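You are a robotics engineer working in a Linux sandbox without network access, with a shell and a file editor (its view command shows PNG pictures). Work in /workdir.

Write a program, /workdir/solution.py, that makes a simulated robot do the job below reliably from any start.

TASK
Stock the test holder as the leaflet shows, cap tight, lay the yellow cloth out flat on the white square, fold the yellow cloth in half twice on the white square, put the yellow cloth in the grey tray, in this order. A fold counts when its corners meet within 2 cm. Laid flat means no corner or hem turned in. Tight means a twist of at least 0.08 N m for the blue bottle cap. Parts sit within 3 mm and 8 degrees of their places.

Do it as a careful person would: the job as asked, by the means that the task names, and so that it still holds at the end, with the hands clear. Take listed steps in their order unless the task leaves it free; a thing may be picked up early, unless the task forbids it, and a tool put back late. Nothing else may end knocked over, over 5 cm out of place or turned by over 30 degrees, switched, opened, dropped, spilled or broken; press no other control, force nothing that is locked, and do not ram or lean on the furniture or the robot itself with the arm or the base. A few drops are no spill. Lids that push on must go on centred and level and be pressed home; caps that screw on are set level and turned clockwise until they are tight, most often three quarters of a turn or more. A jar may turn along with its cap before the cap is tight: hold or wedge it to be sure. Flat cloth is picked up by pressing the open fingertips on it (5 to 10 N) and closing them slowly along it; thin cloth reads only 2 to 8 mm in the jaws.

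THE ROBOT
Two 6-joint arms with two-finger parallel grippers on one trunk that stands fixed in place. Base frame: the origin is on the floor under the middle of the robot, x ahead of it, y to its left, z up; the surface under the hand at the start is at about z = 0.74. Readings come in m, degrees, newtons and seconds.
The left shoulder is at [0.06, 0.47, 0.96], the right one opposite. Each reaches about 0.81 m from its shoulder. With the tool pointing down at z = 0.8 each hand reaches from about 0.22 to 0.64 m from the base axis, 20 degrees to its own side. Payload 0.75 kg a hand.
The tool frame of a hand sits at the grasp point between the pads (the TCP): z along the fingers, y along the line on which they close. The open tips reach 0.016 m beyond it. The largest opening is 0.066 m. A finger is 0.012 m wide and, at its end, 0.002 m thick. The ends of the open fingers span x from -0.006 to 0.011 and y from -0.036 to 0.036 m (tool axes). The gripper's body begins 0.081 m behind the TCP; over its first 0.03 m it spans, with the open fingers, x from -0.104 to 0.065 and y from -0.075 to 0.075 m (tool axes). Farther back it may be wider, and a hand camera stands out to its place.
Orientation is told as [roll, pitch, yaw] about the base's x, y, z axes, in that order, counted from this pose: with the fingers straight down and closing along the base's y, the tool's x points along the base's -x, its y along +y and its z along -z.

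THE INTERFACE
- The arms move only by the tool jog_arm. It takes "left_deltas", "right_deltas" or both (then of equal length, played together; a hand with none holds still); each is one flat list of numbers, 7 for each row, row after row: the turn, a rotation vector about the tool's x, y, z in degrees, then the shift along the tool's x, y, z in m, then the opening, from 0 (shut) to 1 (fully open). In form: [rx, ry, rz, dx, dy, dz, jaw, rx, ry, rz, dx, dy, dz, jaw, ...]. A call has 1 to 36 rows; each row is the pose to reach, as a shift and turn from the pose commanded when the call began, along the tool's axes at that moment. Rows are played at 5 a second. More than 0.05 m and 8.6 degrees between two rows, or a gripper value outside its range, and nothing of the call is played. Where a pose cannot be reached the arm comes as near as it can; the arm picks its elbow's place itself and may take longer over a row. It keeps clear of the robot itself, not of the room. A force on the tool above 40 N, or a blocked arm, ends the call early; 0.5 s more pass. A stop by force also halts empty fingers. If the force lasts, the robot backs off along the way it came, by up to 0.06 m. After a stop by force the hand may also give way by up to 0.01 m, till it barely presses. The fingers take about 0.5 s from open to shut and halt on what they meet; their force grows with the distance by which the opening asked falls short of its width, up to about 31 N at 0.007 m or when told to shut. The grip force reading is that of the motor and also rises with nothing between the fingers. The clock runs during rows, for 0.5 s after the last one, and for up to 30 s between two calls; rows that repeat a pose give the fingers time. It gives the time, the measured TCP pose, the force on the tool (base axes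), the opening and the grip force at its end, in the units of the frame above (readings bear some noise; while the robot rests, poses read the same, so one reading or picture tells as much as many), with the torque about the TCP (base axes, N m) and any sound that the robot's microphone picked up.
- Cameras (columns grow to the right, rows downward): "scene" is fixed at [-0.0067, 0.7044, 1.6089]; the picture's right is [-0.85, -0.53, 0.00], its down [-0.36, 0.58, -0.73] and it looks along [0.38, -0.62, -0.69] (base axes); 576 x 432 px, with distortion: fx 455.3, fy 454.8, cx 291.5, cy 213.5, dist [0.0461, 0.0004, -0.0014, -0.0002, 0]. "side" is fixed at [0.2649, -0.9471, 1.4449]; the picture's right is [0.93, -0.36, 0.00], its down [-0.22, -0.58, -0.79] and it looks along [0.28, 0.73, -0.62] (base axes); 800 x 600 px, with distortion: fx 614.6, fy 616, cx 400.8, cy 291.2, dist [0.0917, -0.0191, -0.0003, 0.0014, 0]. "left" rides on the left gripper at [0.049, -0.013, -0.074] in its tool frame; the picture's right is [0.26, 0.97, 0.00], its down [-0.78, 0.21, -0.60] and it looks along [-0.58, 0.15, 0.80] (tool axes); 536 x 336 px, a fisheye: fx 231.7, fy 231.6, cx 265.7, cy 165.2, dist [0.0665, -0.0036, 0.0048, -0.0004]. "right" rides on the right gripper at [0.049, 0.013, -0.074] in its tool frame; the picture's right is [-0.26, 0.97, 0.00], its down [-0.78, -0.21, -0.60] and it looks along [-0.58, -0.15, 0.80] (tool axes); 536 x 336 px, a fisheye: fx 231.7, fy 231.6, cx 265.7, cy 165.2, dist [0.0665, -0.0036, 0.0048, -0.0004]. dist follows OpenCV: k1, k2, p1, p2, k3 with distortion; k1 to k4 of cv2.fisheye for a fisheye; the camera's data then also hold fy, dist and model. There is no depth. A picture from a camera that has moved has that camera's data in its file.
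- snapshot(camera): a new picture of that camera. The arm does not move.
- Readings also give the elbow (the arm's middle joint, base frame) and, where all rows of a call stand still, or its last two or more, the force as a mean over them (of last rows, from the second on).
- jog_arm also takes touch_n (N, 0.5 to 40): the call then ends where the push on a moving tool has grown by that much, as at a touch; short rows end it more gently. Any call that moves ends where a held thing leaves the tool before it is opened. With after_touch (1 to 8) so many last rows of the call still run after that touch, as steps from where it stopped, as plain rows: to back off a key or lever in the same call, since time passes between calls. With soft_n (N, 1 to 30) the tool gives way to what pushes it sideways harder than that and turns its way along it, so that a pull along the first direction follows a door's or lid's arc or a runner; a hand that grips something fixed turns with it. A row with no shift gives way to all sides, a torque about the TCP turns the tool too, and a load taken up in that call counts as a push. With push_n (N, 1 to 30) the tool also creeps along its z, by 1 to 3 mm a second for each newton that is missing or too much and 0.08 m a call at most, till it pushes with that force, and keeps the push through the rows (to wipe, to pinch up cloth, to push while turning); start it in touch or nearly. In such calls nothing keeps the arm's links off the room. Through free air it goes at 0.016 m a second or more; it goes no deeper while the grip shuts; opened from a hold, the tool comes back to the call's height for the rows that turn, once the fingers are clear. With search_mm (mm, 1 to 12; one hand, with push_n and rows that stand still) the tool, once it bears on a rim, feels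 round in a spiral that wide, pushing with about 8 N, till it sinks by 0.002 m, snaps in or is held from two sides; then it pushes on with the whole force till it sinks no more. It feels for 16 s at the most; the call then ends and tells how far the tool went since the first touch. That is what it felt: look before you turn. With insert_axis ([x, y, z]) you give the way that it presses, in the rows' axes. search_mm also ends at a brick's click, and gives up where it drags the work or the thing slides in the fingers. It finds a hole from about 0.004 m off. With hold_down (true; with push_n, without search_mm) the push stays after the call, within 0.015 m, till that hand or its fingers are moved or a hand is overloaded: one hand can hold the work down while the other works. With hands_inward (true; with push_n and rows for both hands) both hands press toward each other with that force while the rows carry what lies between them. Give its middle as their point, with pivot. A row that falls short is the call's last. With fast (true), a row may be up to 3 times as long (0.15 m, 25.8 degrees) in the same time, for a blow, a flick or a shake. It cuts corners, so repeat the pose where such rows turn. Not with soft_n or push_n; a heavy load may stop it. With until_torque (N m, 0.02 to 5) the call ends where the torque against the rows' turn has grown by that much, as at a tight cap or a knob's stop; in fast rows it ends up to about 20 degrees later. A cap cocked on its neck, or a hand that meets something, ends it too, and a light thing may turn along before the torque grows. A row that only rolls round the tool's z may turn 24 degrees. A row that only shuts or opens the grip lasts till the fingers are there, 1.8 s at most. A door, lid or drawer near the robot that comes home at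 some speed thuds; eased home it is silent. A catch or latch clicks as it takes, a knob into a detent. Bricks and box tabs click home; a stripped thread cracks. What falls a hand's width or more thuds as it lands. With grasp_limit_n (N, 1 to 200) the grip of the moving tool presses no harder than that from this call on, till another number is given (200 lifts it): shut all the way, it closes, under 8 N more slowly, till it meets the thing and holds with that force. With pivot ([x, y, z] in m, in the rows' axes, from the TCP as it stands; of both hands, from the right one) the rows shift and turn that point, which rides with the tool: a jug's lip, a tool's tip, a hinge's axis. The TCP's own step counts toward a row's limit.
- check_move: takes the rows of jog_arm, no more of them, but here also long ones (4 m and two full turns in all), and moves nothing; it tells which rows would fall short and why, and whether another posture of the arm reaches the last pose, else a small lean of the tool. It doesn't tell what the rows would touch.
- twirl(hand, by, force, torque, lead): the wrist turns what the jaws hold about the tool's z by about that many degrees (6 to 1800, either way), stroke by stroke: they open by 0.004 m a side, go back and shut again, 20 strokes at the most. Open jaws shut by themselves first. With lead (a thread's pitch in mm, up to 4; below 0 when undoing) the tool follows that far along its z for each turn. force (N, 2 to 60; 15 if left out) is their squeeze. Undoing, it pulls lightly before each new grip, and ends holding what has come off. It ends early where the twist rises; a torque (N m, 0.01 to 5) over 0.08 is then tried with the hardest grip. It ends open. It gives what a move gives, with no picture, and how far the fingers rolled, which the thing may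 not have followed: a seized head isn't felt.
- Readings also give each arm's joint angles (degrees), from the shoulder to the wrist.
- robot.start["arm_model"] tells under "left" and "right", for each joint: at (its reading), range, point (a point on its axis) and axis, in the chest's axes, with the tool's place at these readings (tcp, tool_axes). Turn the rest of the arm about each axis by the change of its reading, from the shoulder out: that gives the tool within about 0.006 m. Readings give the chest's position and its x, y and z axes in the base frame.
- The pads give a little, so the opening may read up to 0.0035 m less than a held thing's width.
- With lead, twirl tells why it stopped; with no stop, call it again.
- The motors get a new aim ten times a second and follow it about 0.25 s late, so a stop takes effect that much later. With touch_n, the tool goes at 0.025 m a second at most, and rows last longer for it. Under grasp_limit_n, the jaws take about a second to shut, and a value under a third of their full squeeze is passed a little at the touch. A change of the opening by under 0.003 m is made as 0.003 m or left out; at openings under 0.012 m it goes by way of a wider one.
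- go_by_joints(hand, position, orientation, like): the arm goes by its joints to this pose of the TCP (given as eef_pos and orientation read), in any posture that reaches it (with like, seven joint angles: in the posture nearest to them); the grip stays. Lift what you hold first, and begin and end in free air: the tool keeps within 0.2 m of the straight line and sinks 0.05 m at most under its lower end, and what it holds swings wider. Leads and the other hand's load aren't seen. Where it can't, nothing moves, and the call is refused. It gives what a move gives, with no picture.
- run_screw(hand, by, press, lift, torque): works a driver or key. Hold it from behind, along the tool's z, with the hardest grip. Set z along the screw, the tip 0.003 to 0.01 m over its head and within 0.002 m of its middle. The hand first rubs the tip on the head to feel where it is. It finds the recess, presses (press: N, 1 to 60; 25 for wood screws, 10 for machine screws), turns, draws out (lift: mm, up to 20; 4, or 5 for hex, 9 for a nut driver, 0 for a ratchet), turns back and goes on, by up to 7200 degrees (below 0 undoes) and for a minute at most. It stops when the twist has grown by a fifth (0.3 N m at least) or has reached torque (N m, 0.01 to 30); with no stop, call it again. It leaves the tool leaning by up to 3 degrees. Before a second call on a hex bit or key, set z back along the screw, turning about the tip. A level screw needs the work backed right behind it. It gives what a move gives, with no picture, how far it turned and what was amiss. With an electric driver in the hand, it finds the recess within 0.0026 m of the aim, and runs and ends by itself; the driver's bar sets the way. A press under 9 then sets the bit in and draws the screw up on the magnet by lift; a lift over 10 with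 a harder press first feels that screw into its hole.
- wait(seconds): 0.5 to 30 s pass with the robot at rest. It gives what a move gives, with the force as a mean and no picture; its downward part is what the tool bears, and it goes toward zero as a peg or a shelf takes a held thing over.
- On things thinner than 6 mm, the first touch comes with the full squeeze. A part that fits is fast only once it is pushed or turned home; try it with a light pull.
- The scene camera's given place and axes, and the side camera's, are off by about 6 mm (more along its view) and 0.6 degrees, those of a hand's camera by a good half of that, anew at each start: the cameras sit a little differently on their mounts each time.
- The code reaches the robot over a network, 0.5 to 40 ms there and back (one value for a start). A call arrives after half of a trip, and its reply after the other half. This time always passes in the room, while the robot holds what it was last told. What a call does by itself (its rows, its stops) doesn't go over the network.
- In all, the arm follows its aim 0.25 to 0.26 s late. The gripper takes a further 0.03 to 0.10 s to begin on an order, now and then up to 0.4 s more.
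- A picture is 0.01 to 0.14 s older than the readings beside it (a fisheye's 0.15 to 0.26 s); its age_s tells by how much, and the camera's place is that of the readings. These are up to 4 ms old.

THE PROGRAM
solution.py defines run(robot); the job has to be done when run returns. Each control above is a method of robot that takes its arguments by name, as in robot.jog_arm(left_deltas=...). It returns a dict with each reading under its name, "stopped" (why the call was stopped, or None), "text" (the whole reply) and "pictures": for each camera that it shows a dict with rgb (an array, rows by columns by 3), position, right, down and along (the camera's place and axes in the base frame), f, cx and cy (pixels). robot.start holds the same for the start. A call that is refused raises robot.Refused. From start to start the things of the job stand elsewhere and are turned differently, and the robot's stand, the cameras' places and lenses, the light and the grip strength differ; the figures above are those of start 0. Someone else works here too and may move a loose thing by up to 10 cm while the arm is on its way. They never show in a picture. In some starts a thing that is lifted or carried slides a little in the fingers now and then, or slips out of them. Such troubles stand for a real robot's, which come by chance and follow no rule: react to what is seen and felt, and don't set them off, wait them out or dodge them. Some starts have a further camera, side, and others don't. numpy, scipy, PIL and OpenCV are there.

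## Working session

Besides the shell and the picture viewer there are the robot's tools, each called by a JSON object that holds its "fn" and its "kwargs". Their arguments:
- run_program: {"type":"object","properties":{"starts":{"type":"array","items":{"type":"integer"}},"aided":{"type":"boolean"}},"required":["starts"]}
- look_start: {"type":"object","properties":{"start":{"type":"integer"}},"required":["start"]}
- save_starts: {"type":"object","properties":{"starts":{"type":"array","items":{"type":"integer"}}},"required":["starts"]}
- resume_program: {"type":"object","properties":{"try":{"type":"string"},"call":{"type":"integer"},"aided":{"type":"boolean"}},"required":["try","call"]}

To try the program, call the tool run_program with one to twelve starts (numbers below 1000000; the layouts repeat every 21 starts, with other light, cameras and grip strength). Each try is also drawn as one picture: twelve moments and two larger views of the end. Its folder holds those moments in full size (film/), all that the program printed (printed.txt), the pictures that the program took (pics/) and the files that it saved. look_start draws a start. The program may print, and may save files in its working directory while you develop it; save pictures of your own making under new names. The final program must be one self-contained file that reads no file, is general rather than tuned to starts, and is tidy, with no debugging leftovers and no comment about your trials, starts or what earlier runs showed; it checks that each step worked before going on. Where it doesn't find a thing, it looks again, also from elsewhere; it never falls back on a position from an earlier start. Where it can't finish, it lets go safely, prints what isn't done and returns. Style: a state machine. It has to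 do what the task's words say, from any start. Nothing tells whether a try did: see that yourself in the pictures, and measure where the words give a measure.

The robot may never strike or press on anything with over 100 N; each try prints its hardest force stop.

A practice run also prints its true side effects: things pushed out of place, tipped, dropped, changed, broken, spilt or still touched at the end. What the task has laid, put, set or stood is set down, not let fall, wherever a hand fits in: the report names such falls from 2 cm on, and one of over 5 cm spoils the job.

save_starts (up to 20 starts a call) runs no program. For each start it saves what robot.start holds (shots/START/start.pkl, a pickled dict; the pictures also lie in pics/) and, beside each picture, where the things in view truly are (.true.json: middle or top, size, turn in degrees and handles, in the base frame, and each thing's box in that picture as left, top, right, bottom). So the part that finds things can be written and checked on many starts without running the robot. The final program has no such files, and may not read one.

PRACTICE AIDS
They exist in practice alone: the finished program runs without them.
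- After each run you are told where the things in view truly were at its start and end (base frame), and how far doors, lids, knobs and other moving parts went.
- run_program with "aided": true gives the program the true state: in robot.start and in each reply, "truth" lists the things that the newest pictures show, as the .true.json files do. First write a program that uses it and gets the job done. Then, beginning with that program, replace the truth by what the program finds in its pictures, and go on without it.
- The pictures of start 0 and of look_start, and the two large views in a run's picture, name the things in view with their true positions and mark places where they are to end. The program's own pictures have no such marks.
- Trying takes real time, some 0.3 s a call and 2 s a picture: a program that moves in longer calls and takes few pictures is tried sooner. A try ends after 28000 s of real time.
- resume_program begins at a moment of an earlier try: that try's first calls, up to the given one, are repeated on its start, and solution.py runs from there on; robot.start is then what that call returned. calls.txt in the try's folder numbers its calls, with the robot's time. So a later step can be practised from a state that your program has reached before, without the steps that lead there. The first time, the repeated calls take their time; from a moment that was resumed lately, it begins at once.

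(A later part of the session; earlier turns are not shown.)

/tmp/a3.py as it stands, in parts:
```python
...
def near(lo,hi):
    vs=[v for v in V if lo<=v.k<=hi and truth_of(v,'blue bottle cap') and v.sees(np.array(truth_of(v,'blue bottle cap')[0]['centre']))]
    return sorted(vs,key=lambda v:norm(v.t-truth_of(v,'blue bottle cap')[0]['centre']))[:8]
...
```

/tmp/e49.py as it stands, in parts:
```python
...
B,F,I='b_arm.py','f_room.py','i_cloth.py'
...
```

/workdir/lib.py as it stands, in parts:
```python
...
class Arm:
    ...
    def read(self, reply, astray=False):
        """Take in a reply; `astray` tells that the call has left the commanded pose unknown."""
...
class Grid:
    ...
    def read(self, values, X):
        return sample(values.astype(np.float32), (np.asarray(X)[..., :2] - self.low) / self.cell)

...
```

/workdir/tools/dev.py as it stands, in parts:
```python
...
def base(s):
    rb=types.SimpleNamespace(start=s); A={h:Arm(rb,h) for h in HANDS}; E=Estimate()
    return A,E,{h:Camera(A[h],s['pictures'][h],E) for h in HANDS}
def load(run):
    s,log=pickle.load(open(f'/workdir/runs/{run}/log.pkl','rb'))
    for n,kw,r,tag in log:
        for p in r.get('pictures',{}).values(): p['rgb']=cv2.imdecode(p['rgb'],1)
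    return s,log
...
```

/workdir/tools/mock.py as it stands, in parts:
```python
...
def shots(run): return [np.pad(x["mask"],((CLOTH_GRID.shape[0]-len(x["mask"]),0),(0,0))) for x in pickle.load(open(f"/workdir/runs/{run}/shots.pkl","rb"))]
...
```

```bash
cd /workdir; sed -n 500,702p src/i_cloth.py
```

```text
    def let_go(self, width):
        self.hands.open_out(self.poses_at((self.touch, 0.0, 1.0), width))


class Tow(Draw):
    """Draws the cloth over the bench by one tip, which also pulls it out to its length."""

    def __init__(self, hands, pinch, end):
        heading = heading_of(end - pinch.spot)
        super().__init__(hands, [pinch], np.clip(wrap(heading + 180 - heading_of(pinch.inward)), -45, 45))
        self.middle = end - flat(heading) * 0.14
        landing = self.landing(end, heading)
        run = self.touch - self.here
        self.stations = [(self.here, 0.04, 0.0), (self.here + 0.45 * run, np.clip(norm(run) / 2, 0.04, 0.1), 0.5)] + landing
        self.rate(self.stations)

    @classmethod
    def plan(cls, hands, outline, goal, tried):
        way, options = unit(goal - outline.centre), []
        for arm, tip in itertools.product(hands.place.arms, outline.tips):
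            end = goal + way * 0.15
            end = end - flat(arm.heading_to(end)) * max(arm.distance_to(end) - 0.66, 0)
            gain = min((tip.point - outline.centre) @ way, 0.1) + 0.5 * (end - goal) @ way
            cost = 0.3 * tip.oddness - gain / 0.02 + 2 * sum(norm(tip.point - xy) < 0.04 for xy in tried)
            if arm.distance_to(tip.point) < 0.74 and (end - tip.point) @ way > 0.06:
                options += [(cost + pinch.cost, pinch, end) for pinch in hands.pinches(arm, outline, tip.point, heading_of(tip.inward) + 90)[:4]]
        return cls.best((cls(hands, pinch, end) for _, pinch, end in sorted(options, key=lambda option: option[0])), "get at the cloth", 1)

    def run(self):
        self.hands.take(self.pinches, retry=True)
        self.follow(self.stations, 0.0, 0.03)
        self.let_go(0.0)


class Lay(Draw):
    """Lifts the cloth by two tips, stretches it between the hands, and lays it down toward the robot or away from it."""

    HEIGHT = 0.27

    def __init__(self, hands, outline, pinches, home):
        span = pinches[0].spot - pinches[1].spot
        super().__init__(hands, pinches, wrap(90 - heading_of(span)))
        self.away = (outline.centre - self.here) @ flat(-self.turn) < 0
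        heading, self.middle = (0, home) if self.away else (180, np.array([hands.place.square.origin[0] - 0.055, home[1]]))
        aloft = home - [0.02, 0.0]
        self.rise = [(self.here, 0.05, 0.0), (0.7 * self.here + 0.3 * aloft, 0.16, 0.3), (aloft, self.HEIGHT - 0.02, 1.0)]
        landing = self.landing(self.middle + flat(heading) * CLOTH_SIDE / 2, heading)
        for run in (0.26, 0.24, 0.23, 0.22, 0.21):
            start = self.touch - self.way * run
            start[0] = np.clip(start[0], 0.26, 0.61)
            self.fall = [(start, self.HEIGHT, 1.0), (start + self.way * 0.015, 0.205, 1.0)] + landing
            if self.ways(self.fall, max(self.width, 0.2))[0]:
                break
        self.rate(self.rise + self.fall, max(self.width, 0.2))

    @classmethod
    def plan(cls, hands, outline, tips, home):
        options = []
        for ends in (tips, tips[::-1]):
            along = heading_of(ends[0].point - ends[1].point)
            if abs(wrap(90 - along)) < 125:
                options += itertools.product(*(hands.pinches(arm, outline, tip.point, along)[:5] for arm, tip in zip(hands.place.arms, ends)))
        return cls.best((cls(hands, outline, pair, home) for pair in hands.pairs(options, 0.028)[:10]), "lay the cloth down", 1)

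    def run(self):
        hands = self.hands
        hands.take(self.pinches, retry=True)
        self.follow(self.rise, self.width, 0.035)
        width = hands.stretch() + 0.002
        if not self.works(self.ways(self.fall, width)[0], {arm: arm.pose for arm in hands.place.arms}):
            width = max(self.width, 0.2)
        self.follow(self.fall[:-1], width, 0.028)
        self.follow(self.fall[-1:], width, 0.01)
        self.let_go(width)


class Lift(Course):
    """Lifts the heaped cloth clear of everything and sets it down elsewhere."""

    def __init__(self, hands, pinch, middle):
        super().__init__(hands, [pinch], 0.0)
        self.middle, arm = middle, pinch.arm
        over = [xy - flat(arm.heading_to(xy)) * max(arm.distance_to(xy) - 0.6, 0) for xy in (self.here, middle)]
        self.stations = [(self.here, 0.1, 0.0), (over[0], 0.3, 0.0), (over[1], 0.3, 0.0), (middle, 0.04, 0.0)]
        self.rate(self.stations)

    @classmethod
    def plan(cls, hands, outline, middle):
        pinches = [pinch for arm in hands.place.arms for pinch in hands.pinches(arm, outline, outline.centre, arm.heading_to(outline.centre))]
        return cls.best((cls(hands, pinch, middle) for pinch in sorted(pinches, key=lambda pinch: pinch.cost)), "lift the cloth", 1)

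    def run(self):
        self.hands.take(self.pinches, retry=False)
        self.follow(self.stations, 0.0, 0.03)
        self.hands.lead(self.ways([(self.middle, 0.1, 0.0)], 0.0)[0], step=0.012, opening=Arm.MAX_OPENING)


class Slide(Course):
    """Presses the shut fingertips on the open cloth and draws it along."""

    INSIDE, PUSH, DRAG, TRAIL = 0.02, 3.5, 3.0, 0.22
    HALF_DIAGONAL = CLOTH_SIDE / np.sqrt(2)

    def __init__(self, hands, pinches, end, turn, middle):
        super().__init__(hands, pinches, turn)
        self.end, self.middle = end, middle
        self.taut = self.width and np.clip(0.227, self.width + 0.004, self.width + 0.02)
        self.rate([(end, 0.0, 1.0), (end, 0.02, 1.0), (end, 0.06, 1.0)], self.taut)

    @classmethod
    def between(cls, hands, spot, end, *outcome):
        arm = min(hands.place.arms, key=lambda arm: max(arm.distance_to(spot), arm.distance_to(end)))
        for heading in arm.heading_to((spot + end) / 2) + np.array([0, 30, -30]):
            yield cls(hands, [Pinch(hands, arm, spot, heading, spot - end)], end, *outcome)

    @classmethod
    def by_far_hem(cls, hands, outline, aim):
        """Both hands draw the cloth away from the robot, which unrolls a near hem that is turned under."""
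        ahead, corners = outline.axis_near(0), outline.corners[[0, 3]]
        spots = [corner - flat(ahead + side) * cls.INSIDE for corner, side in zip(corners, (45, -45))]
        here, turn = np.mean(spots, 0), wrap(90 - heading_of(corners[0] - corners[1]))
        behind = np.array([cls.HALF_DIAGONAL - cls.INSIDE, 0.0]) / np.sqrt(2)
        wanted = aim + [0.01, -0.01] + behind - here

        def courses():
            for run, share in itertools.product(np.arange(np.clip(wanted[0], 0.075, 0.125), 0.04, -0.015), (1.0, 0.5, 0.0)):
                end = here + [run, np.clip(wanted[1], -0.35 * run, 0.35 * run) * share]
                pinches = [Pinch(hands, arm, spot, arm.heading_to(spot + (end - here) / 2), here - end) for arm, spot in zip(hands.place.arms, spots)]
                yield cls(hands, pinches, end, turn, end - behind)

        return cls.best(courses(), "draw the cloth out", 1)

    @classmethod
    def options(cls, corner, outward, aim):
        """The slides by a corner, each with a cost for what it leaves to be done. The cloth swings in as a trailer does."""
        spot = corner - flat(outward) * cls.INSIDE
        for swerve, run in itertools.product(np.arange(-24, 25, 4), np.arange(0.018, 0.2, 0.005)):
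            turn = swerve - 2 * np.degrees(np.arctan(np.tan(np.radians(swerve / 2)) * np.exp(-run / cls.TRAIL)))
            end, diagonals = spot + run * flat(outward + swerve), np.array([flat(outward + turn + side) for side in (0, 90)])
            middle = end - diagonals[0] * (cls.HALF_DIAGONAL - cls.INSIDE)
            short, long = np.sort(np.abs(diagonals @ (aim - middle)))
            cost = short / 0.01 + 3 * ramp(long, 0.003, 0.025) + (long + run) / 0.1 + abs(wrap(4 * (outward + turn - 45))) / 12
            yield cost + abs(swerve) / 20, spot, end, turn, middle, middle + cls.HALF_DIAGONAL * np.vstack([diagonals, -diagonals])

    @classmethod
    def by_corner(cls, hands, outline, aim, gains):
        """Bring the open cloth toward an aim; `gains` tells how much each corner is preferred."""
        place, options = hands.place, []
        for corner, opposite, gain in zip(outline.corners, np.roll(outline.corners, 2, 0), gains):
            options += [(cost - gain, *rest) for cost, *rest in cls.options(corner, heading_of(corner - opposite), aim)]

        def courses():
            for _, spot, end, turn, middle, corners in sorted(options, key=lambda option: option[0]):
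                hems = hands.point(np.linspace(corners, np.roll(corners, 1, 0), 8), 0.008)
                if (any(max(arm.distance_to(spot), arm.distance_to(end)) < 0.72 for arm in place.arms)
                        and place.room_at(hems, cloth=False).min() > 0 and place.square.own(hems)[..., 0].min() > -Square.HALF - 0.04):
                    yield from cls.between(hands, spot, end, turn, middle)

        return cls.best(itertools.islice(courses(), 150), "slide the cloth", 1)

    def run(self):
        hands, inward = self.hands, self.pinches[0].inward
        poses, goals = {pinch.arm: pinch.pose for pinch in self.pinches}, self.poses_at((self.end, 0.0, 1.0), self.taut)
        hands.hover(poses, 0.004)
        hands.shift(poses, UP * 0.003, step=0.015)
        play({arm: [arm.command_to_push(arm.joints_for(*pose, margin=-9.0), -UP * self.PUSH)] for arm, pose in poses.items()})
        note("pressed", *[(hands.tip(pinch.arm) - hands.point(pinch.spot)) * 1e3 for pinch in self.pinches])
        aims = dict(goals)
        for _ in range(4):
            hands.shift(aims, 0.0, step=0.01, force=-UP * self.PUSH - inward * self.DRAG)
            shorts = {arm: at_height((p - arm.pose[0])[:2], 0.0) for arm, (p, _) in goals.items()}
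            note("short", *[short * 1e3 for short in shorts.values()])
            if max(-short @ inward for short in shorts.values()) < 0.004 * len(poses):
                break
            aims = {arm: (p + 0.6 * shorts[arm], R) for arm, (p, R) in aims.items()}
        hands.lead(self.ways([(self.end, 0.02, 1.0), (self.end, 0.06, 1.0)], self.taut)[0], step=0.025)


class Spreading:
    """Chooses the steps that lead to a flat cloth on the square. It is opened up at a home where both hands reach
    it well, slid from there to its aim, and straightened by short pulls on its corners."""

    MOST_SLIDES, MOST_STRAIGHTENINGS = 9, 4

    def __init__(self, hands):
        self.hands, self.tried = hands, []
        self.slides = self.straightenings = 0
        self.just_laid = False
        square = hands.place.square.origin[:2]
        for share in np.linspace(0, 1, 5):
            self.aim = square - [0.02 * share, 0.006 + 0.016 * share]
            if hands.pose(hands.place.arms[1], hands.point(self.aim - [0.0, 0.1]), 90, True)[1]:
                break
        self.home = np.array([min(square[0] + 0.015, 0.45), min(self.aim[1] - 0.06, 0.04)])

    @property
    def leniency(self):
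        return min(self.straightenings / 3, 1.0)

    def slide(self, outline):
        if not outline.is_open() or self.slides >= self.MOST_SLIDES or self.straightenings >= self.MOST_STRAIGHTENINGS:
            return None
        gains = np.zeros(4)
```

```bash
cd /workdir; ls runs/076_start200; cat exp/dbg.py | head -150; cat tools/clog.py
```

```text
calls.txt
film
film.png
log.pkl
out.txt
pics
printed.txt
shots.pkl
solution.py
states.pkl


# ---- dev harness
import pickle, traceback, os, re, sys, time
np.set_printoptions(precision=3,suppress=True,linewidth=190,legacy='1.25') if int(np.__version__.split('.')[0])>1 else np.set_printoptions(precision=3,suppress=True,linewidth=190)
class Rec:
    def __init__(s,robot):
        s._r=robot; s.start=robot.start; s.Refused=robot.Refused; s.log=[]; s.tag=''; s.things={}; s.t=0; s.see(robot.start)
    def see(s,r):
        s.t=r.get('t',s.t)
        if r.get('truth') and r.get('pictures'): s.truth=r['truth']
    def __getattr__(s,name):
        if name=='truth': return None
        f=getattr(s._r,name)
        def call(**kw):
            if time.time()-D.t0>60*D.limit: print('TIME LIMIT'); raise KeyboardInterrupt
            try: r=f(**kw)
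            except s.Refused as e:
                s.log.append((name,kw,{'refused':str(e)},s.tag)); raise
            q=dict(r); q['pictures']={c:{k:(cv2.imencode('.png',v)[1] if k=='rgb' else v) for k,v in p.items()} for c,p in r.get('pictures',{}).items()}
            if name!='snapshot' and not q['pictures']: q.pop('truth',None)
            s.see(r); s.log.append((name,kw,q,s.tag)); return r
        return call
    def save(s): pickle.dump((s.start,s.log),open('log.pkl','wb'))
D=type('D',(),dict(t0=time.time(),limit=7,rb=None,views=[],shots=[],job=None,states=[]))
def thing(name):
    r=[t for t in D.rb.truth or [] if t['name']==name]
    return r[0] if r else None
def mm(x): return (np.array(x)*1e3).round().astype(int).tolist()
def cloth_truth():
    c=thing('yellow cloth')
    if not c: return None
    C=np.array(c['own_corners']); d=sorted(norm(C[i]-C[j]) for i in range(4) for j in range(i)); e=sorted(norm((C[i]-C[j])[:2]) for i in range(4) for j in range(i))
    return 'open',c['lies_open'],'top',mm(c['top_z']-.74),'d3',mm(d),'dxy',mm(e),'z',mm(C[:,2]-.74)
def snapshot_job(job):
    """all that is needed to go on from here in a resumed run"""
    W=job.place; b=lambda x:(x.shape.name,x.foot,x.axis)
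    return dict(x=W.estimate.x,cov=W.estimate.cov,bench=W.bench,clutter=W.clutter.astype(np.float16),heap=W.heap.astype(np.float16),bare=W.bare,fix=[(k.origin,k.axes) for k in (W.holder,W.tray,W.square)],
        loose=[b(x) for x in W.loose],seated=[W.goals.index(g) for g in W.seated],jaws=[a.jaw for a in W.arms],touches=[list(a.touches) for a in W.arms],commands=[(a.command,a.astray) for a in W.arms],tried=list(job.spreading.tried),sp={k:v for k,v in job.spreading.__dict__.items() if isinstance(v,(int,bool,str))},
        job={k:getattr(job,k) for k in ('cap_tight','stowed','folds','surveys','misses','cloth_looks','cloth_at')})
def restore(job,c):
    W=job.place; W.estimate.x,W.estimate.cov=c['x'],c['cov']; W.calibrated=True
    for a in W.arms: a.offsets=W.estimate[a.hand+' joints']
    for a,t in zip(W.arms,c.get('touches',[[],[]])): a.touches=list(t)
    W.bench,W.clutter,W.heap,W.bare=c['bench'],c['clutter'].astype(float),c['heap'].astype(float),c['bare']
    W.holder,W.tray,W.square=[k(*v) for k,v in zip((Holder,Tray,Square),c['fix'])]
    W.loose=[Body({s.name:s for s in GRIP_HEIGHT}[n],f_,a_) for n,f_,a_ in c['loose']]
    W.goals=W.holder.stock(); W.seated=[W.goals[k] for k in c['seated']]
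    job.__dict__.update(c['job']); job.spreading=Spreading(job.hands); job.spreading.tried=list(c['tried']); job.spreading.__dict__.update(c.get("sp",{}))
def note(*a,views=None,state=None,fault=None,survey=None,carry=None,course=None,outline=None,job=None,snap=None):
    rb=D.rb
    if a: print('     ',*a)
    if views: D.views=views
    if state:
        rb.tag=state.__name__; J=state.__self__
        if rb.tag in ('choose_part','inspect_cloth','survey') and J.spreading:
            D.states.append((len(rb.log)+D.base,round(rb.t,1),rb.tag,snapshot_job(J)))
    if fault: print('FAULT',len(rb.log)+D.base,[(a.hand[0],a.stopped[:70]) for a in D.job.place.arms if a.stopped]); (isinstance(fault,Failed) or traceback.print_exc(file=sys.stdout))
    if fault and not isinstance(fault,Failed): raise KeyboardInterrupt
    if survey:
        W=survey.place; print(len(rb.log)+D.base,rb.t,'SURVEY bench',round(W.bench,4),'sq',mm(W.square.origin[:2]),'aim',mm(survey.spreading.aim),'tray',mm(W.tray.origin[:2]),'seated',len(W.seated),' '.join(f"{b.shape.name}{mm(b.middle)}{round(angle_between(b.axis,UP)) or ''}" for b in W.loose).replace(', ',','))
    if carry:
        T=carry.transfer; print(len(rb.log)+D.base,rb.t,T.part.shape.name,T.arm.hand,mm(T.part.middle),'direct' if T.target is D.job.goal else mm(T.target.middle),'lean',[round(angle_between(x[1][:,2],-UP)) for x in (T.pick,T.place)],'askew',round(abs(90-angle_between(T.part.axis,T.pick[1][:,1]))))
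    if course:
        C=course; print('  ',type(C).__name__,round(C.cost,1),[(p.arm.hand[0],mm(p.spot),round(wrap(p.heading))) for p in C.pinches],'turn',round(C.turn),'way',getattr(C,'way',''))
        if D.shots: D.shots[-1]['marks']+=[(p.spot,p.heading) for p in C.pinches]
    if snap: t=rb.tag; rb.tag='snap'; rb.snapshot(camera=snap.hand); rb.tag=t
    if outline:
        O=outline; a=O.axis_near(0); W=job.place
        print(len(rb.log)+D.base,rb.t,'CLOTH',O.folds(job.spreading.leniency),round(O.share,2),'' if O.whole else 'PART',mm(O.centre),round(a),mm(O.widths(a)),mm(O.widths(a+90)),'gaps',mm(O.gaps),'sq',mm(np.abs(W.square.own(at_height(O.box,0))[:,:2]).max()),'tray',mm(np.abs(W.tray.own(at_height(O.box,0))[:,:2]).max()),'\n    true',*cloth_truth() or '')
        g=CLOTH_GRID; tot=np.zeros(g.shape+(3,)); w=np.zeros(g.shape)
        for v in D.views:
            seen,rgb=g.look(v,W.bench+.003); k=(0.3/norm(at_height(g.xy[seen],.74)-v.t))**8; tot[seen]+=rgb*k[:,None]; w[seen]+=k
        D.shots.append(dict(im=np.clip(tot/(w[...,None]+1e-9),0,255).astype(np.uint8),border=O.border,centre=O.centre,area=O.share,true=thing('yellow cloth'),call=len(rb.log)+D.base,marks=[],mask=O.mask))
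    if state and os.path.exists('/workdir/exp/stop.txt'):
        try: stop=eval(open('/workdir/exp/stop.txt').read() or 'False',dict(globals(),J=state.__self__,S=state.__name__,t=rb.t))
        except Exception: stop=False
        if stop: print('STOPPED'); raise KeyboardInterrupt
def run(robot):
    sys.stdout=open('out.txt','w',buffering=1); D.t0=time.time(); D.rb=rb=Rec(robot); D.base=0; st=int(re.search(r'start(\d+)',os.getcwd()).group(1))
    try:
        if robot.start['t']>1:
            import glob
            for f in sorted(glob.glob(f'/workdir/runs/*_start{st}/states.pkl'),reverse=True):
                start,S=pickle.load(open(f,'rb')); m=[x for x in S if abs(x[1]-robot.start['t'])<0.06]
                if m: break
            D.base,_,name,c=m[0]; rb.start=start; D.job=job=Job(rb); restore(job,c); r=rb.wait(seconds=0.5)
            for a,j,(cmd,astray) in zip(job.place.arms,c['jaws'],c['commands']): a.read(r); a.jaw,a.command,a.astray=j,cmd,astray
            print('RESUMED',f,name); first=getattr(job,name); survey=job.survey
            def once():
                del job.survey
                if "EXP" not in globals(): return first
                try: return EXP(job)
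                except Exception: traceback.print_exc(file=sys.stdout)
            once.__self__=job; job.survey=once
        else: D.job=job=Job(rb)
        job.run()
    except BaseException: traceback.print_exc(file=sys.stdout,limit=0 if isinstance(sys.exc_info()[1],KeyboardInterrupt) else None)
    finally:
        print('END',len(rb.log)+D.base,rb.t); rb.save(); pickle.dump(D.shots,open('shots.pkl','wb')); pickle.dump((dict(rb.start),D.states),open('states.pkl','wb'))
import sys,re
for run in sys.argv[1:]:
    print('===',run); L=open(f'/workdir/runs/{run}/out.txt').read().split('\n')
    k=[i for i,l in enumerate(L) if 'CLOTH' in l]
    if not k: continue
    out=''
    for l in L[k[0]:]:
        l=re.sub(r'\s+',' ',l.replace(', ',',')).strip()
        if 'CLOTH' in l: out+='\n'+(lambda x:x if eval(x.split()[2])<0.56 and x.split()[1]!='None' or 'released' in out[-500:] else ' '.join(x.split()[:4]))(re.sub(r' tray \d+','',re.sub(r'^(\d+) [\d.]+ CLOTH',r'\1',l)))
        elif l.startswith('true'):
            m=re.match(r'true open ([\d.]+) top (\d+) d3 (\S+) dxy (\S+) z (\S+)',l)
            if m: out+=f' |T {m[1]} top{m[2]}'+(f' d{m[3]}' if float(m[1])<0.56 and eval(m[3])[0]<60 else '')
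        elif re.match(r'(Lay|Tow|Fold|Flip|Stow|Slide|Lift)',l): out+=' > '+l.split()[0]+' '+l.split()[1]+(' near' if 'way [-1' in l else ' far' if re.search(r'way \[ ?1',l) else '')
        elif l.startswith('took'): out+=' t'+','.join(str(round(float(x)*1e3,1)) for x in re.findall(r"',([\d.]+)\)",l))
        elif l.startswith('stretch'): out+=' s'+l.split()[2]
        elif l.startswith(('lead stopped','down','tray','FAULT')): out+=' '+l[:4]+'!' if l.startswith(('lead','FAULT')) else ''
        elif l.startswith('shut'): out+=' shut'+l.split()[-2]
        elif l.startswith('VAR'): out+=' '+l
        elif l.startswith(('sits','slid','spots','tips','Keyboard')) or ' tip [' in l: pass
        elif l.startswith(('pressed','stroked','short')): out+=' '+l[:2]+str([round(float(x)) for x in l[l.index('[')+1:l.index(']')].split()]).replace(' ','')
        elif l.startswith(('released','stroke ','nudged','rise','carried','left')): out+='\n     '+re.sub(r' \d+ top',' top',l).replace('corners ','')
        elif l and '['+l[:70]+']' not in out[-200:]: out+=' ['+l[:70]+']'
    print(out.strip())
```

```bash
cd /workdir; for s in 200 201 202 203 204 205 206 207 208 209 210 211; do echo "=== $s"; grep -n "SecondFold\|felt\|scraped\|trails\|left behind\|both layers\|far corner\|no way\|FAULT\|Error\|shut " runs/076_start$s/out.txt | cut -c1-150; done
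```

```text
=== 200
123:   SecondFold 3.8 [('l', [332, 178], 88), ('r', [329, 83], 88)] turn 0 way [ 1.    -0.026]
128:      felt [0.75 2.23] 0.9
129:      shut [ 3.007 -2.947  1.612] [-2.099  2.421  4.332]
130:      scraped [('l', 0.0012), ('r', 0.0021)]
133:      felt [0.68 2.42] 0.7
134:      shut [ 2.983 -1.899  2.418]
135:      scraped [('l', 0.0016)]
138:      felt [0.72 2.38] 1.9
139:      shut [ 3.32  -2.573  2.012]
140:      scraped [('l', 0.0015)]
143:      felt [0.81 2.4 ] 1.1
144:      shut [ 5.849 -1.86   2.586]
145:      scraped [('l', 0.0013)]
146:the fingers did not get hold of both layers
=== 201
=== 202
92:   SecondFold 2.9 [('l', [336, 152], 89), ('r', [336, 57], 89)] turn 0 way [ 1.   -0.01]
97:      felt [-1.38  0.43] 1.4
98:      shut [-3.142 -0.705 -0.283] [1.574 0.775 1.602]
99:      scraped [('l', 0.0018), ('r', 0.002)]
103:      trails [31, 31, 30]
106:      far corner [571.275 158.322] -0.9999999999999731 1.0000000000000182
117:FAULT 425 [('l', 'stopped in row 1 (left hand): the force on the tool passed its limit a'), ('r', 'stopped in row 1 (left hand): the force on the 
127:FAULT 468 [('l', 'held back')]
=== 203
148:   SecondFold 2.9 [('l', [349, 271], 84), ('r', [337, 166], 84)] turn 0 way [ 0.994 -0.112]
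153:      felt [-1.12 -0.03] 0.3
154:      shut [ 5.213 -4.586 -0.45 ] [-5.922  3.045  3.517]
155:      scraped [('l', 0.0015), ('r', 0.0015)]
158:      felt [-1.04  0.04] -0.4
159:      shut [ 6.126 -2.22  -0.138]
160:      scraped [('l', 0.0015)]
163:      felt [-1.06  0.03] 0.9
166:FAULT 671 [('l', 'stopped in row 11 (left hand): the force on the tool passed its limit ')]
232:   SecondFold 3.4 [('l', [329, 233], 93), ('r', [336, 147], 93)] turn 0 way [0.999 0.048]
237:      felt [-1.41  0.11] 1.0
238:      shut [ 3.557 -3.24  -0.598] [-6.104  3.098  3.371]
239:      scraped [('l', 0.0012), ('r', 0.0015)]
242:      felt [-1.56 -0.3 ] -0.1
243:      shut [ 5.574 -2.751 -0.899]
244:      scraped [('l', 0.0015)]
247:      felt [-1.59 -0.32] 1.2
250:FAULT 961 [('l', 'stopped in row 10 (left hand): the force on the tool passed its limit ')]
=== 204
126:the hands find no way to fold the cloth again
196:FAULT 768 []
239:FAULT 982 []
=== 205
70:FAULT 263 []
131:   SecondFold 3.2 [('l', [335, 154], 88), ('r', [336, 61], 88)] turn 0 way [ 1.    -0.027]
136:      felt [-1.35  0.75] 1.9
137:      shut [ 2.4   -1.986  0.192] [ 5.443 -1.224  3.442]
138:      scraped [('l', 0.0016), ('r', 0.0019)]
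141:      felt [-1.3   0.64] 1.0
142:      shut [3.647 0.026 0.522]
143:      scraped [('l', 0.0014)]
146:      felt [-1.22  0.48] 1.9
147:      shut [ 3.518 -2.148  0.086]
148:      scraped [('l', 0.0014)]
151:      felt [-1.22  0.25] 0.9
152:      shut [ 4.09  -1.263  0.184]
153:      scraped [('l', 0.0016)]
157:      trails [59, 57, 58]
160:      far corner [570.85  155.025] -0.4999999999999727 -1.9999999999999845
161:a corner was left behind
231:   SecondFold 3.1 [('l', [338, 155], 89), ('r', [336, 58], 89)] turn 0 way [ 1.   -0.01]
236:      felt [-1.35  0.71] 1.8
238:      shut [7.274 0.207 0.397] [ 7.242 -1.046  3.963]
239:      scraped [('l', 0.001), ('r', 0.0016)]
242:      felt [-1.04  0.62] 0.6
243:      shut [ 4.667 -3.978  0.167]
244:      scraped [('l', 0.0011)]
247:      felt [-1.23  0.43] 1.8
248:      shut [ 4.878 -4.179  0.255]
249:      scraped [('l', 0.0019)]
253:      trails [34, 38, 43]
256:      far corner [569.216 159.56 ] -1.4999999999999736 -8.49999999999999
257:a corner was left behind
=== 206
2:FAULT 3 [('l', 'stopped in row 2 (left hand): the arm was blocked; the commanded pose ')]
4:FAULT 6 [('l', 'stopped in row 2 (left hand): the arm was blocked; the commanded pose ')]
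6:FAULT 9 [('l', 'stopped in row 2 (left hand): the arm was blocked; the commanded pose ')]
8:FAULT 12 [('l', 'stopped in row 2 (left hand): the arm was blocked; the commanded pose ')]
161:   SecondFold 3.6 [('l', [324, 168], 90), ('r', [322, 73], 90)] turn 0 way [1. 0.]
166:      felt [7.49 8.32] -0.1
167:      shut [-2.002 -5.087  8.188] [0.622 2.275 6.613]
168:      scraped [('l', 0.0018), ('r', 0.0021)]
172:      trails [33, 37, 38]
175:      far corner [556.683 177.347] 9.500000000000036 6.500000000000023
=== 207
107:   SecondFold 3.2 [('l', [323, 158], 89), ('r', [325, 59], 89)] turn 0 way [ 1.    -0.019]
112:      felt [1.26 2.86] 1.1
114:      shut [ 4.768 -2.015  2.614] [-0.776  0.107  4.252]
115:      scraped [('l', 0.0015), ('r', 0.003)]
118:      felt [1.25 2.67] 0.2
119:      shut [ 0.854 -3.219  2.242]
120:      scraped [('l', 0.0015)]
123:      felt [1.46 2.81] 1.4
126:FAULT 507 [('l', 'stopped in row 12 (left hand): the force on the tool passed its limit ')]
170:   SecondFold 3.0 [('l', [326, 150], 90), ('r', [326, 53], 90)] turn 0 way [1. 0.]
175:      felt [1.46 2.77] 0.7
176:      shut [ 1.246 -2.7    2.397] [-1.202  0.618  4.27 ]
177:      scraped [('l', 0.0019), ('r', 0.0022)]
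181:      trails [42, 37, 36]
184:      far corner [561.756 159.548] 2.7755575615628914e-14 -1.9999999999999845
189:      shut [-4.424  1.443  2.532]
190:      scraped [('r', 0.0026)]
193:the hands find no way to reach the tray
=== 208
92:FAULT 367 [('l', 'stopped in row 4 (left hand): the force on the tool passed its limit a'), ('r', 'stopped in row 4 (left hand): the force on the t
140:   SecondFold 3.7 [('l', [328, 173], 90), ('r', [326, 76], 90)] turn 0 way [1. 0.]
145:      felt [-1.14  0.89] 1.8
146:      shut [1.91  0.021 0.494] [2.395 0.949 4.159]
147:      scraped [('l', 0.0014), ('r', 0.0017)]
150:      felt [-1.    1.03] 1.1
151:      shut [2.453 0.395 1.064]
152:      scraped [('l', 0.0014)]
155:      felt [-1.19  0.5 ] 1.9
156:      shut [-8.313  0.108  0.854]
157:      scraped [('l', 0.0014)]
160:      felt [-1.33  0.55] 1.6
161:      shut [0.602 0.881 0.109]
162:      scraped [('l', 0.0014)]
166:      trails [68, 58, 53]
169:      far corner [562.887 174.195] 7.000000000000034 -8.49999999999999
171:FAULT 617 []
176:    return self.follow(lambda: SecondFold.plan(self.hands, self.outline))
190:AttributeError: 'NoneType' object has no attribute 'items'
191:AttributeError: 'NoneType' object has no attribute 'items'
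=== 209
136:   SecondFold 2.9 [('l', [335, 155], 89), ('r', [331, 58], 89)] turn 0 way [ 1.    -0.018]
141:      felt [0.11 1.61] 1.0
142:      shut [ 4.819 -2.812  1.507] [-5.757  3.572  6.193]
143:      scraped [('l', 0.002), ('r', 0.0017)]
147:      trails [36, 39, 40]
150:      far corner [567.959 161.257] 3.00000000000003 5.000000000000022
151:a corner was left behind
158:FAULT 588 []
=== 210
132:FAULT 532 []
158:   SecondFold 3.3 [('l', [361, 165], 91), ('r', [361, 68], 91)] turn 0 way [1.    0.018]
163:      felt [-2.31 -0.48] 1.5
164:      shut [ 3.489 -3.023 -0.526] [-3.473  4.545  1.845]
165:      scraped [('l', 0.0022), ('r', 0.0019)]
169:      trails [24, 30, 30]
172:      far corner [555.991 174.409] -3.999999999999976 -1.499999999999984
177:      shut [-5.326  2.313  1.552]
178:      scraped [('r', 0.0024)]
=== 211
40:FAULT 172 [('l', 'stopped in row 4 (left hand): the held thing left the tool; the comman')]
52:FAULT 255 []
173:   SecondFold 4.5 [('l', [341, 253], 84), ('r', [331, 164], 77)] turn 0 way [ 0.995 -0.099]
178:      felt [1.24 2.47] 0.5
179:      shut [ 4.901 -1.592  2.045] [ 3.676 -0.938  6.083]
180:      scraped [('l', 0.0015), ('r', 0.0019)]
183:      felt [1.13 2.45] 0.0
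184:      shut [ 4.672 -3.131  2.131]
185:      scraped [('l', 0.0017)]
189:      trails [56, 63, 60]
192:      far corner [458.057 252.304] -0.9999999999999731 -10.499999999999991
193:a corner was left behind
```

```bash
cd /workdir; tail -20 runs/076_start208/out.txt | cut -c1-220
```

```text
           ~~~~~~~~~~~^^^^^^^^^^^^^^^^^^^^^^^^^^^^^^^^^^^^^^^^^^^^^^^^^^^
  File "solution.py", line 3066, in follow
    self.course.run()
    ~~~~~~~~~~~~~~~^^
  File "solution.py", line 2816, in run
    hands.lead(self.ways(self.leave[:1], width)[0], step=0.004, opening=0.028)
    ~~~~~~~~~~^^^^^^^^^^^^^^^^^^^^^^^^^^^^^^^^^^^^^^^^^^^^^^^^^^^^^^^^^^^^^^^^
  File "solution.py", line 2239, in lead
    while not move(ways, **options):
              ~~~~^^^^^^^^^^^^^^^^^
  File "solution.py", line 480, in move
    counts = np.max([arm.rows_needed(poses, step) for arm, poses in ways.items()], axis=0)
                                                                    ^^^^^^^^^^
AttributeError: 'NoneType' object has no attribute 'items'
AttributeError: 'NoneType' object has no attribute 'items'

During handling of the above exception, another exception occurred:

KeyboardInterrupt
END 617 952.2
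```

```bash
cd /workdir; ls -lt exp | head -60 | awk '{print $6,$7,$8,$9}' | tr '\n' ';'; cat > /tmp/sf.py <<'E'
import pickle,sys,numpy as np
np.set_printoptions(precision=1,suppress=True,linewidth=200)
for run in sys.argv[1:]:
    start,log=pickle.load(open(f'/workdir/runs/{run}/log.pkl','rb'))
    print('==',run); prev=None; last=None
    for k,(name,kw,q,tag) in enumerate(log):
        if tag=='fold_again' and q.get('truth') and q.get('pictures'):
            c=[t for t in q['truth'] if t['name']=='yellow cloth']
            if not c: continue
            C=(np.array(c[0]['own_corners'])-[0,0,.74])*1e3
            if prev!='fold_again':
                o=np.argsort(C[:,0]); near=o[:2]; base=C[near].mean(0)*[1,1,0]; print(' base',base[:2],'far',(C[o[2]]-base),(C[o[3]]-base))
            row=C[near]-base
            if last is None or np.abs(row-last).max()>1: print('  ',k,name[:4],row[0],row[1],'op',q.get('left_opening'))
            last=row; prev=tag
        elif tag!='fold_again': prev=tag
E
python3 /tmp/sf.py 076_start20{0,2,3,5,6,7,8,9} 076_start21{0,1}
```

```text
   ;Dec 25 22:45 b1.py;Dec 25 22:45 stop.txt;Dec 25 22:39 x3.py;Dec 25 22:32 x1.py;Dec 25 22:04 x2.py;Dec 25 21:56 dbg.py;Dec 25 19:22 w2.py;Dec 25 19:06 p1.py;Dec 25 18:34 w4.py;Dec 25 18:23 w3.py;Dec 25 17:33 w1.py;Dec 25 17:33 w0.py;Dec 25 17:16 y1.py;Dec 25 15:01 y0.py;Dec 25 10:53 par.txt;Dec 25 10:46 c9.py;Dec 25 10:26 c10.py;Dec 25 10:26 c9a.py;Dec 25 10:07 ses.py;Dec 25 09:59 c8.py;Dec 25 09:50 c7.py;Dec 25 09:45 c6.py;Dec 25 09:40 c5.py;Dec 25 09:20 c4.py;Dec 25 08:45 c1.py;Dec 25 08:45 cl0.py;Dec 25 08:45 old_cloth.txt;Dec 25 08:16 c3.py;Dec 25 07:41 c2.py;Dec 25 06:05 e6.py;Dec 25 06:00 e5.py;Dec 25 05:30 e4.py;Dec 25 05:21 rec.py;Dec 25 05:21 e3.py;Dec 25 05:01 e2.py;Dec 25 04:30 e1.py;==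 076_start200
 base [306.5 186. ] far [255.5 -10.    5. ] [258.5 -18.    1. ]
   502 snap [-1.5 -2.   2. ] [1.5 2.  2. ] op None
   516 snap [  0.5 -13.    4. ] [  4.5 -11.    3. ] op None
   528 snap [  1.5 -13.   15. ] [  8.5 -18.    8. ] op None
   540 snap [ -5.5 -13.   18. ] [  8.5 -18.    6. ] op None
== 076_start202
 base [311.5 159. ] far [252.5  -7.    3. ] [258.5 -18.    1. ]
   382 snap [-4.5 -1.   4. ] [4.5 1.  3. ] op None
   393 snap [104.5  -5.   97. ] [ 79.5 -88.    4. ] op None
   396 snap [155.5  -5.   97. ] [100.5 -89.   14. ] op None
== 076_start203
 base [313.5 270. ] far [251.5 -28.    2. ] [257.5 -20.    4. ]
   639 snap [ -3.5 -15.    3. ] [ 3.5 15.   1. ] op None
   653 snap [ -7.5 -28.   16. ] [ 7.5 11.   8. ] op None
   665 snap [ -8.5 -30.   15. ] [ 3.5 15.  12. ] op None
 base [299.  241.5] far [255.   16.5   1. ] [261.    5.5   1. ]
   929 snap [-3.   2.5  1. ] [ 3.  -2.5  1. ] op None
   943 snap [17.  -2.5 27. ] [24.  -7.5  1. ] op None
   955 snap [ 2.  -4.5 19. ] [28.  -7.5  1. ] op None
== 076_start205
 base [305. 165.] far [254.  -1.   3.] [259.  -9.   1.]
   551 snap [-4. -2.  1.] [4. 2. 1.] op None
   565 snap [-4. -3. 16.] [14. -3.  1.] op None
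   577 snap [-8. -8. 10.] [22. -4.  1.] op None
   589 snap [ -6. -10.   4.] [36. -6.  1.] op None
   598 snap [104. -11.  88.] [ 51. -56.  22.] op None
   601 snap [154. -13.  87.] [104. -81.   8.] op None
 base [306.  164.5] far [253.    2.5   1. ] [259.   -5.5   1. ]
   923 snap [-3.  -2.5  1. ] [3.  2.5 2. ] op None
   938 snap [ -4.  -24.5   2. ] [ 10.  -14.5   1. ] op None
   950 snap [  3.  -31.5  11. ] [  3.  -13.5   5. ] op None
   959 snap [116.  -16.5 108. ] [115.   -4.5  95. ] op None
   962 snap [165.  -16.5 108. ] [165.   -3.5  96. ] op None
== 076_start206
 base [304.  168.5] far [253.    2.5   2. ] [256.   -3.5   6. ]
   620 snap [-2.   0.5  1. ] [ 2.  -0.5 11. ] op None
   631 snap [110.   -5.5  96. ] [110.   -5.5  97. ] op None
   634 snap [160.   -4.5  96. ] [161.   -5.5  97. ] op None
== 076_start207
 base [303.5 163. ] far [249.5 -10.   11. ] [261.5 -21.    1. ]
   474 snap [-3.5 -2.   2. ] [3.5 2.  1. ] op None
   489 snap [ -5.5 -13.   17. ] [ 8.5 -4.   1. ] op None
   501 snap [-13.5 -14.   14. ] [ 8.5 -6.   1. ] op None
 base [304.  155.5] far [253.   -1.5   8. ] [260.  -16.5   2. ]
   739 snap [-4.  -1.5  1. ] [4.  1.5 1. ] op None
   750 snap [106.   -0.5  98. ] [ 78.  -64.5  11. ] op None
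   753 snap [157.    0.5  97. ] [112.  -76.5  12. ] op None
== 076_start208
 base [302.5 179.5] far [256.5  -0.5   3. ] [258.5  -9.5   1. ]
   565 snap [-1.5 -1.5  1. ] [1.5 1.5 1. ] op None
   579 snap [  4.5 -16.5  34. ] [18.5 -3.5  1. ] op None
   591 snap [ -3.5 -23.5  13. ] [26.5 -7.5  2. ] op None
   603 snap [ -5.5 -22.5  14. ] [26.5 -7.5  1. ] op None
   612 snap [102.5 -17.5 101. ] [ 34.5 -62.5   9. ] op None
   615 snap [153.5 -18.5 101. ] [ 70.5 -85.5   1. ] op None
== 076_start209
 base [307.5 156. ] far [251.5  -5.    3. ] [254.5 -16.    5. ]
   549 snap [-0.5  5.   1. ] [ 0.5 -5.   3. ] op None
   560 snap [110.5   1.   86. ] [109.5  -9.   87. ] op None
   563 snap [159.5   0.   84. ] [159.5 -11.   85. ] op None
== 076_start210
 base [343.5 169. ] far [254.5   7.    1. ] [255.5   5.    2. ]
   645 snap [-1.5  0.   1. ] [1.5 0.  5. ] op None
   656 snap [ 69.5 -17.   84. ] [69.5 -2.  94. ] op None
   659 snap [120.5 -16.   86. ] [120.5  -1.   96. ] op None
== 076_start211
 base [308. 255.] far [248. -23.   9.] [255. -11.   1.]
   761 snap [ -5. -10.   1.] [ 5. 10.  5.] op None
   775 snap [ -7. -34.   1.] [ 9.  6. 15.] op None
   784 snap [-16. -32. 170.] [  2.   9. 163.] op None
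   787 snap [ 50. -32. 109.] [ 52.   5. 100.] op None
```

```bash
cd /workdir; cat > /tmp/ff.py <<'E'
import pickle,sys,re,glob,numpy as np
np.set_printoptions(precision=0,suppress=True,linewidth=200)
for d in sorted(glob.glob('/workdir/runs/07[0-6]_*'))+[]:
    try: S=pickle.load(open(d+'/shots.pkl','rb')); L=open(d+'/out.txt').read().split('\n')
    except Exception: continue
    call=None
    for i,l in enumerate(L):
        if 'CLOTH' in l: call=int(l.split()[0])
        if 'FirstFold' in l and 'turn' in l:
            k=[j for j,s in enumerate(S) if s['call']==call]
            if not k or k[0]+1>=len(S) or not S[k[0]]['true']: continue
            A=np.array(S[k[0]]['true']['own_corners'])[:,:2]*1e3; B=np.array(S[k[0]+1]['true']['own_corners'])[:,:2]*1e3
            o=np.argsort(A[:,0]); near,far=o[:2],o[2:]
            nl,nr=near[np.argsort(-A[near,1])]; fl,fr=far[np.argsort(-A[far,1])]
            sp=[m[0]*1e3 for m in S[k[0]]['marks']]
            off=[sp[0][0]-(A[nl,0]+A[fl,0])/2,sp[1][0]-(A[nr,0]+A[fr,0])/2]
            took=[x for x in L[i:i+6] if 'took' in x]
            print(d[-12:],call,re.findall(r"\], (-?\d+)\)",l),'sq y',round(A[:,1].mean()),'spot-mid',np.array(off),'near T-B',B[nr]-B[fr],'far T-B',B[nl]-B[fl],re.findall(r"0\.00\d+",took[0]) if took else '')
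E
python3 /tmp/ff.py; cat > /tmp/op.py <<'E'
import pickle,sys
for run in sys.argv[1:]:
    start,log=pickle.load(open(f'/workdir/runs/{run}/log.pkl','rb')); o=[]
    for k,(name,kw,q,tag) in enumerate(log):
        if tag=='fold_again':
            if name=='snapshot': o.append('S')
            elif q.get('left_opening',1)<.004: o.append(f"{q['left_opening']*1e3:.1f}@{(q['left_eef_pos'][2]-.756)*1e3:.0f}")
    print(run,' '.join(o))
E
python3 /tmp/op.py 076_start20{0,2,5,6,7,8,9} 076_start21{0,1}
```

```text
076_start200 468 ['90', '90'] sq y 173 spot-mid [-3. -1.] near T-B [-3. -4.] far T-B [-3.  8.] ['0.0016', '0.0016']
076_start202 352 ['92', '92'] sq y 69 spot-mid [ 3. -0.] near T-B [-9. -2.] far T-B [-6. 11.] ['0.0018', '0.002']
076_start203 605 ['-90', '82'] sq y 262 spot-mid [4. 1.] near T-B [ -7. -30.] far T-B [-6. -8.] ['0.0019', '0.0015']
076_start203 899 ['-92', '80'] sq y 273 spot-mid [4. 2.] near T-B [-6.  5.] far T-B [-6. 11.] ['0.0022', '0.0019']
076_start203 1138 ['-90', '82'] sq y 264 spot-mid [5. 3.] near T-B [-26. -12.] far T-B [-21.  13.] ['0.0019', '0.0015']
076_start204 470 ['-92', '80'] sq y 268 spot-mid [-8. -7.] near T-B [-9. -6.] far T-B [-8.  7.] 
076_start204 707 ['-93', '79'] sq y 272 spot-mid [-6. -2.] near T-B [-19. -12.] far T-B [-16.   6.] ['0.0017', '0.0019']
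076_start205 518 ['92', '92'] sq y 126 spot-mid [6. 4.] near T-B [-8. -4.] far T-B [-5.  8.] ['0.0016', '0.0018']
076_start205 890 ['-88', '92'] sq y 117 spot-mid [5. 2.] near T-B [-6. -5.] far T-B [-6.  8.] ['0.0019', '0.0019']
076_start206 440 ['91', '91'] sq y 66 spot-mid [-7. -9.] near T-B [-3. -4.] far T-B [-1.  6.] ['0.0021', '0.0015']
076_start206 586 ['90', '90'] sq y 69 spot-mid [-11.  -9.] near T-B [ 4. -1.] far T-B [ 3. -6.] ['0.0015', '0.0018']
076_start207 444 ['91', '91'] sq y 64 spot-mid [-4. -5.] near T-B [-7. -4.] far T-B [-12.  11.] ['0.0019', '0.0019']
076_start207 709 ['91', '91'] sq y 70 spot-mid [-5. -2.] near T-B [-8. -3.] far T-B [-7. 15.] ['0.0015', '0.0015']
076_start208 532 ['-90', '90'] sq y 170 spot-mid [-2. -3.] near T-B [-3. -3.] far T-B [-2.  9.] ['0.002', '0.002']
076_start209 516 ['-90', '90'] sq y 63 spot-mid [-0. -3.] near T-B [  1. -10.] far T-B [-3. 11.] ['0.002', '0.0017']
076_start210 519 ['-87', '93'] sq y 25 spot-mid [-9. -8.] near T-B [-234.   -3.] far T-B [-216.   -1.] ['0.0022']
076_start210 615 ['-90', '90'] sq y 25 spot-mid [-11.  -7.] near T-B [3. 0.] far T-B [ 1. -2.] ['0.0018', '0.0021']
076_start211 726 ['-94', '78'] sq y 272 spot-mid [2. 0.] near T-B [-10. -20.] far T-B [ -7. -12.] 
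076_start200 S S 3.2@1 1.2@14 1.2@15 S 1.6@13 1.6@13 S 1.6@1 1.5@13 1.5@15 S 1.3@2 1.3@13 1.3@13
076_start202 S S 1.8@14 1.5@80 1.5@80 S 1.5@80 1.5@80 S 1.5@7
076_start205 S S 1.8@-1 1.6@12 1.6@13 S 2.0@-1 1.4@13 1.4@13 S 1.5@-1 1.4@13 1.4@13 S 1.6@-1 1.6@12 1.6@83 1.6@84 S 1.6@83 1.6@83 S 1.6@10 S S 1.0@-1 1.0@9 1.0@11 S 1.2@-1 1.1@11 1.1@11 S 2.3@-1 1.9@9 1.9@79 1.9@79 S 1.9@80 1.9@80 S 1.9@7
076_start206 S S 1.8@1 1.8@12 1.5@89 1.5@90 S 1.5@90 1.5@90 S 1.5@21
076_start207 S S 1.9@2 1.5@13 1.5@13 S 1.9@1 1.5@13 1.5@12 S S S 1.9@2 1.9@15 1.9@85 1.9@85 S 1.9@84 1.9@85 S 1.9@11
076_start208 S S 2.0@0 1.4@15 1.4@14 S 1.4@1 1.4@14 1.4@14 S 1.4@14 1.4@13 S 1.4@-1 1.4@14 1.4@82 1.4@83 S 1.4@82 1.4@82 S 1.4@8
076_start209 S S 3.6@0 2.0@14 2.0@83 2.0@83 S 2.0@81 2.0@81 S 2.0@10
076_start210 S S 3.5@1 2.2@13 2.2@87 2.2@86 S 2.2@88 2.2@88 S 2.6@16
076_start211 S S 1.5@1 1.5@13 1.5@14 S 2.1@1 1.7@13 1.7@150 1.7@150 S 1.7@86 1.7@86 S 1.7@12
```

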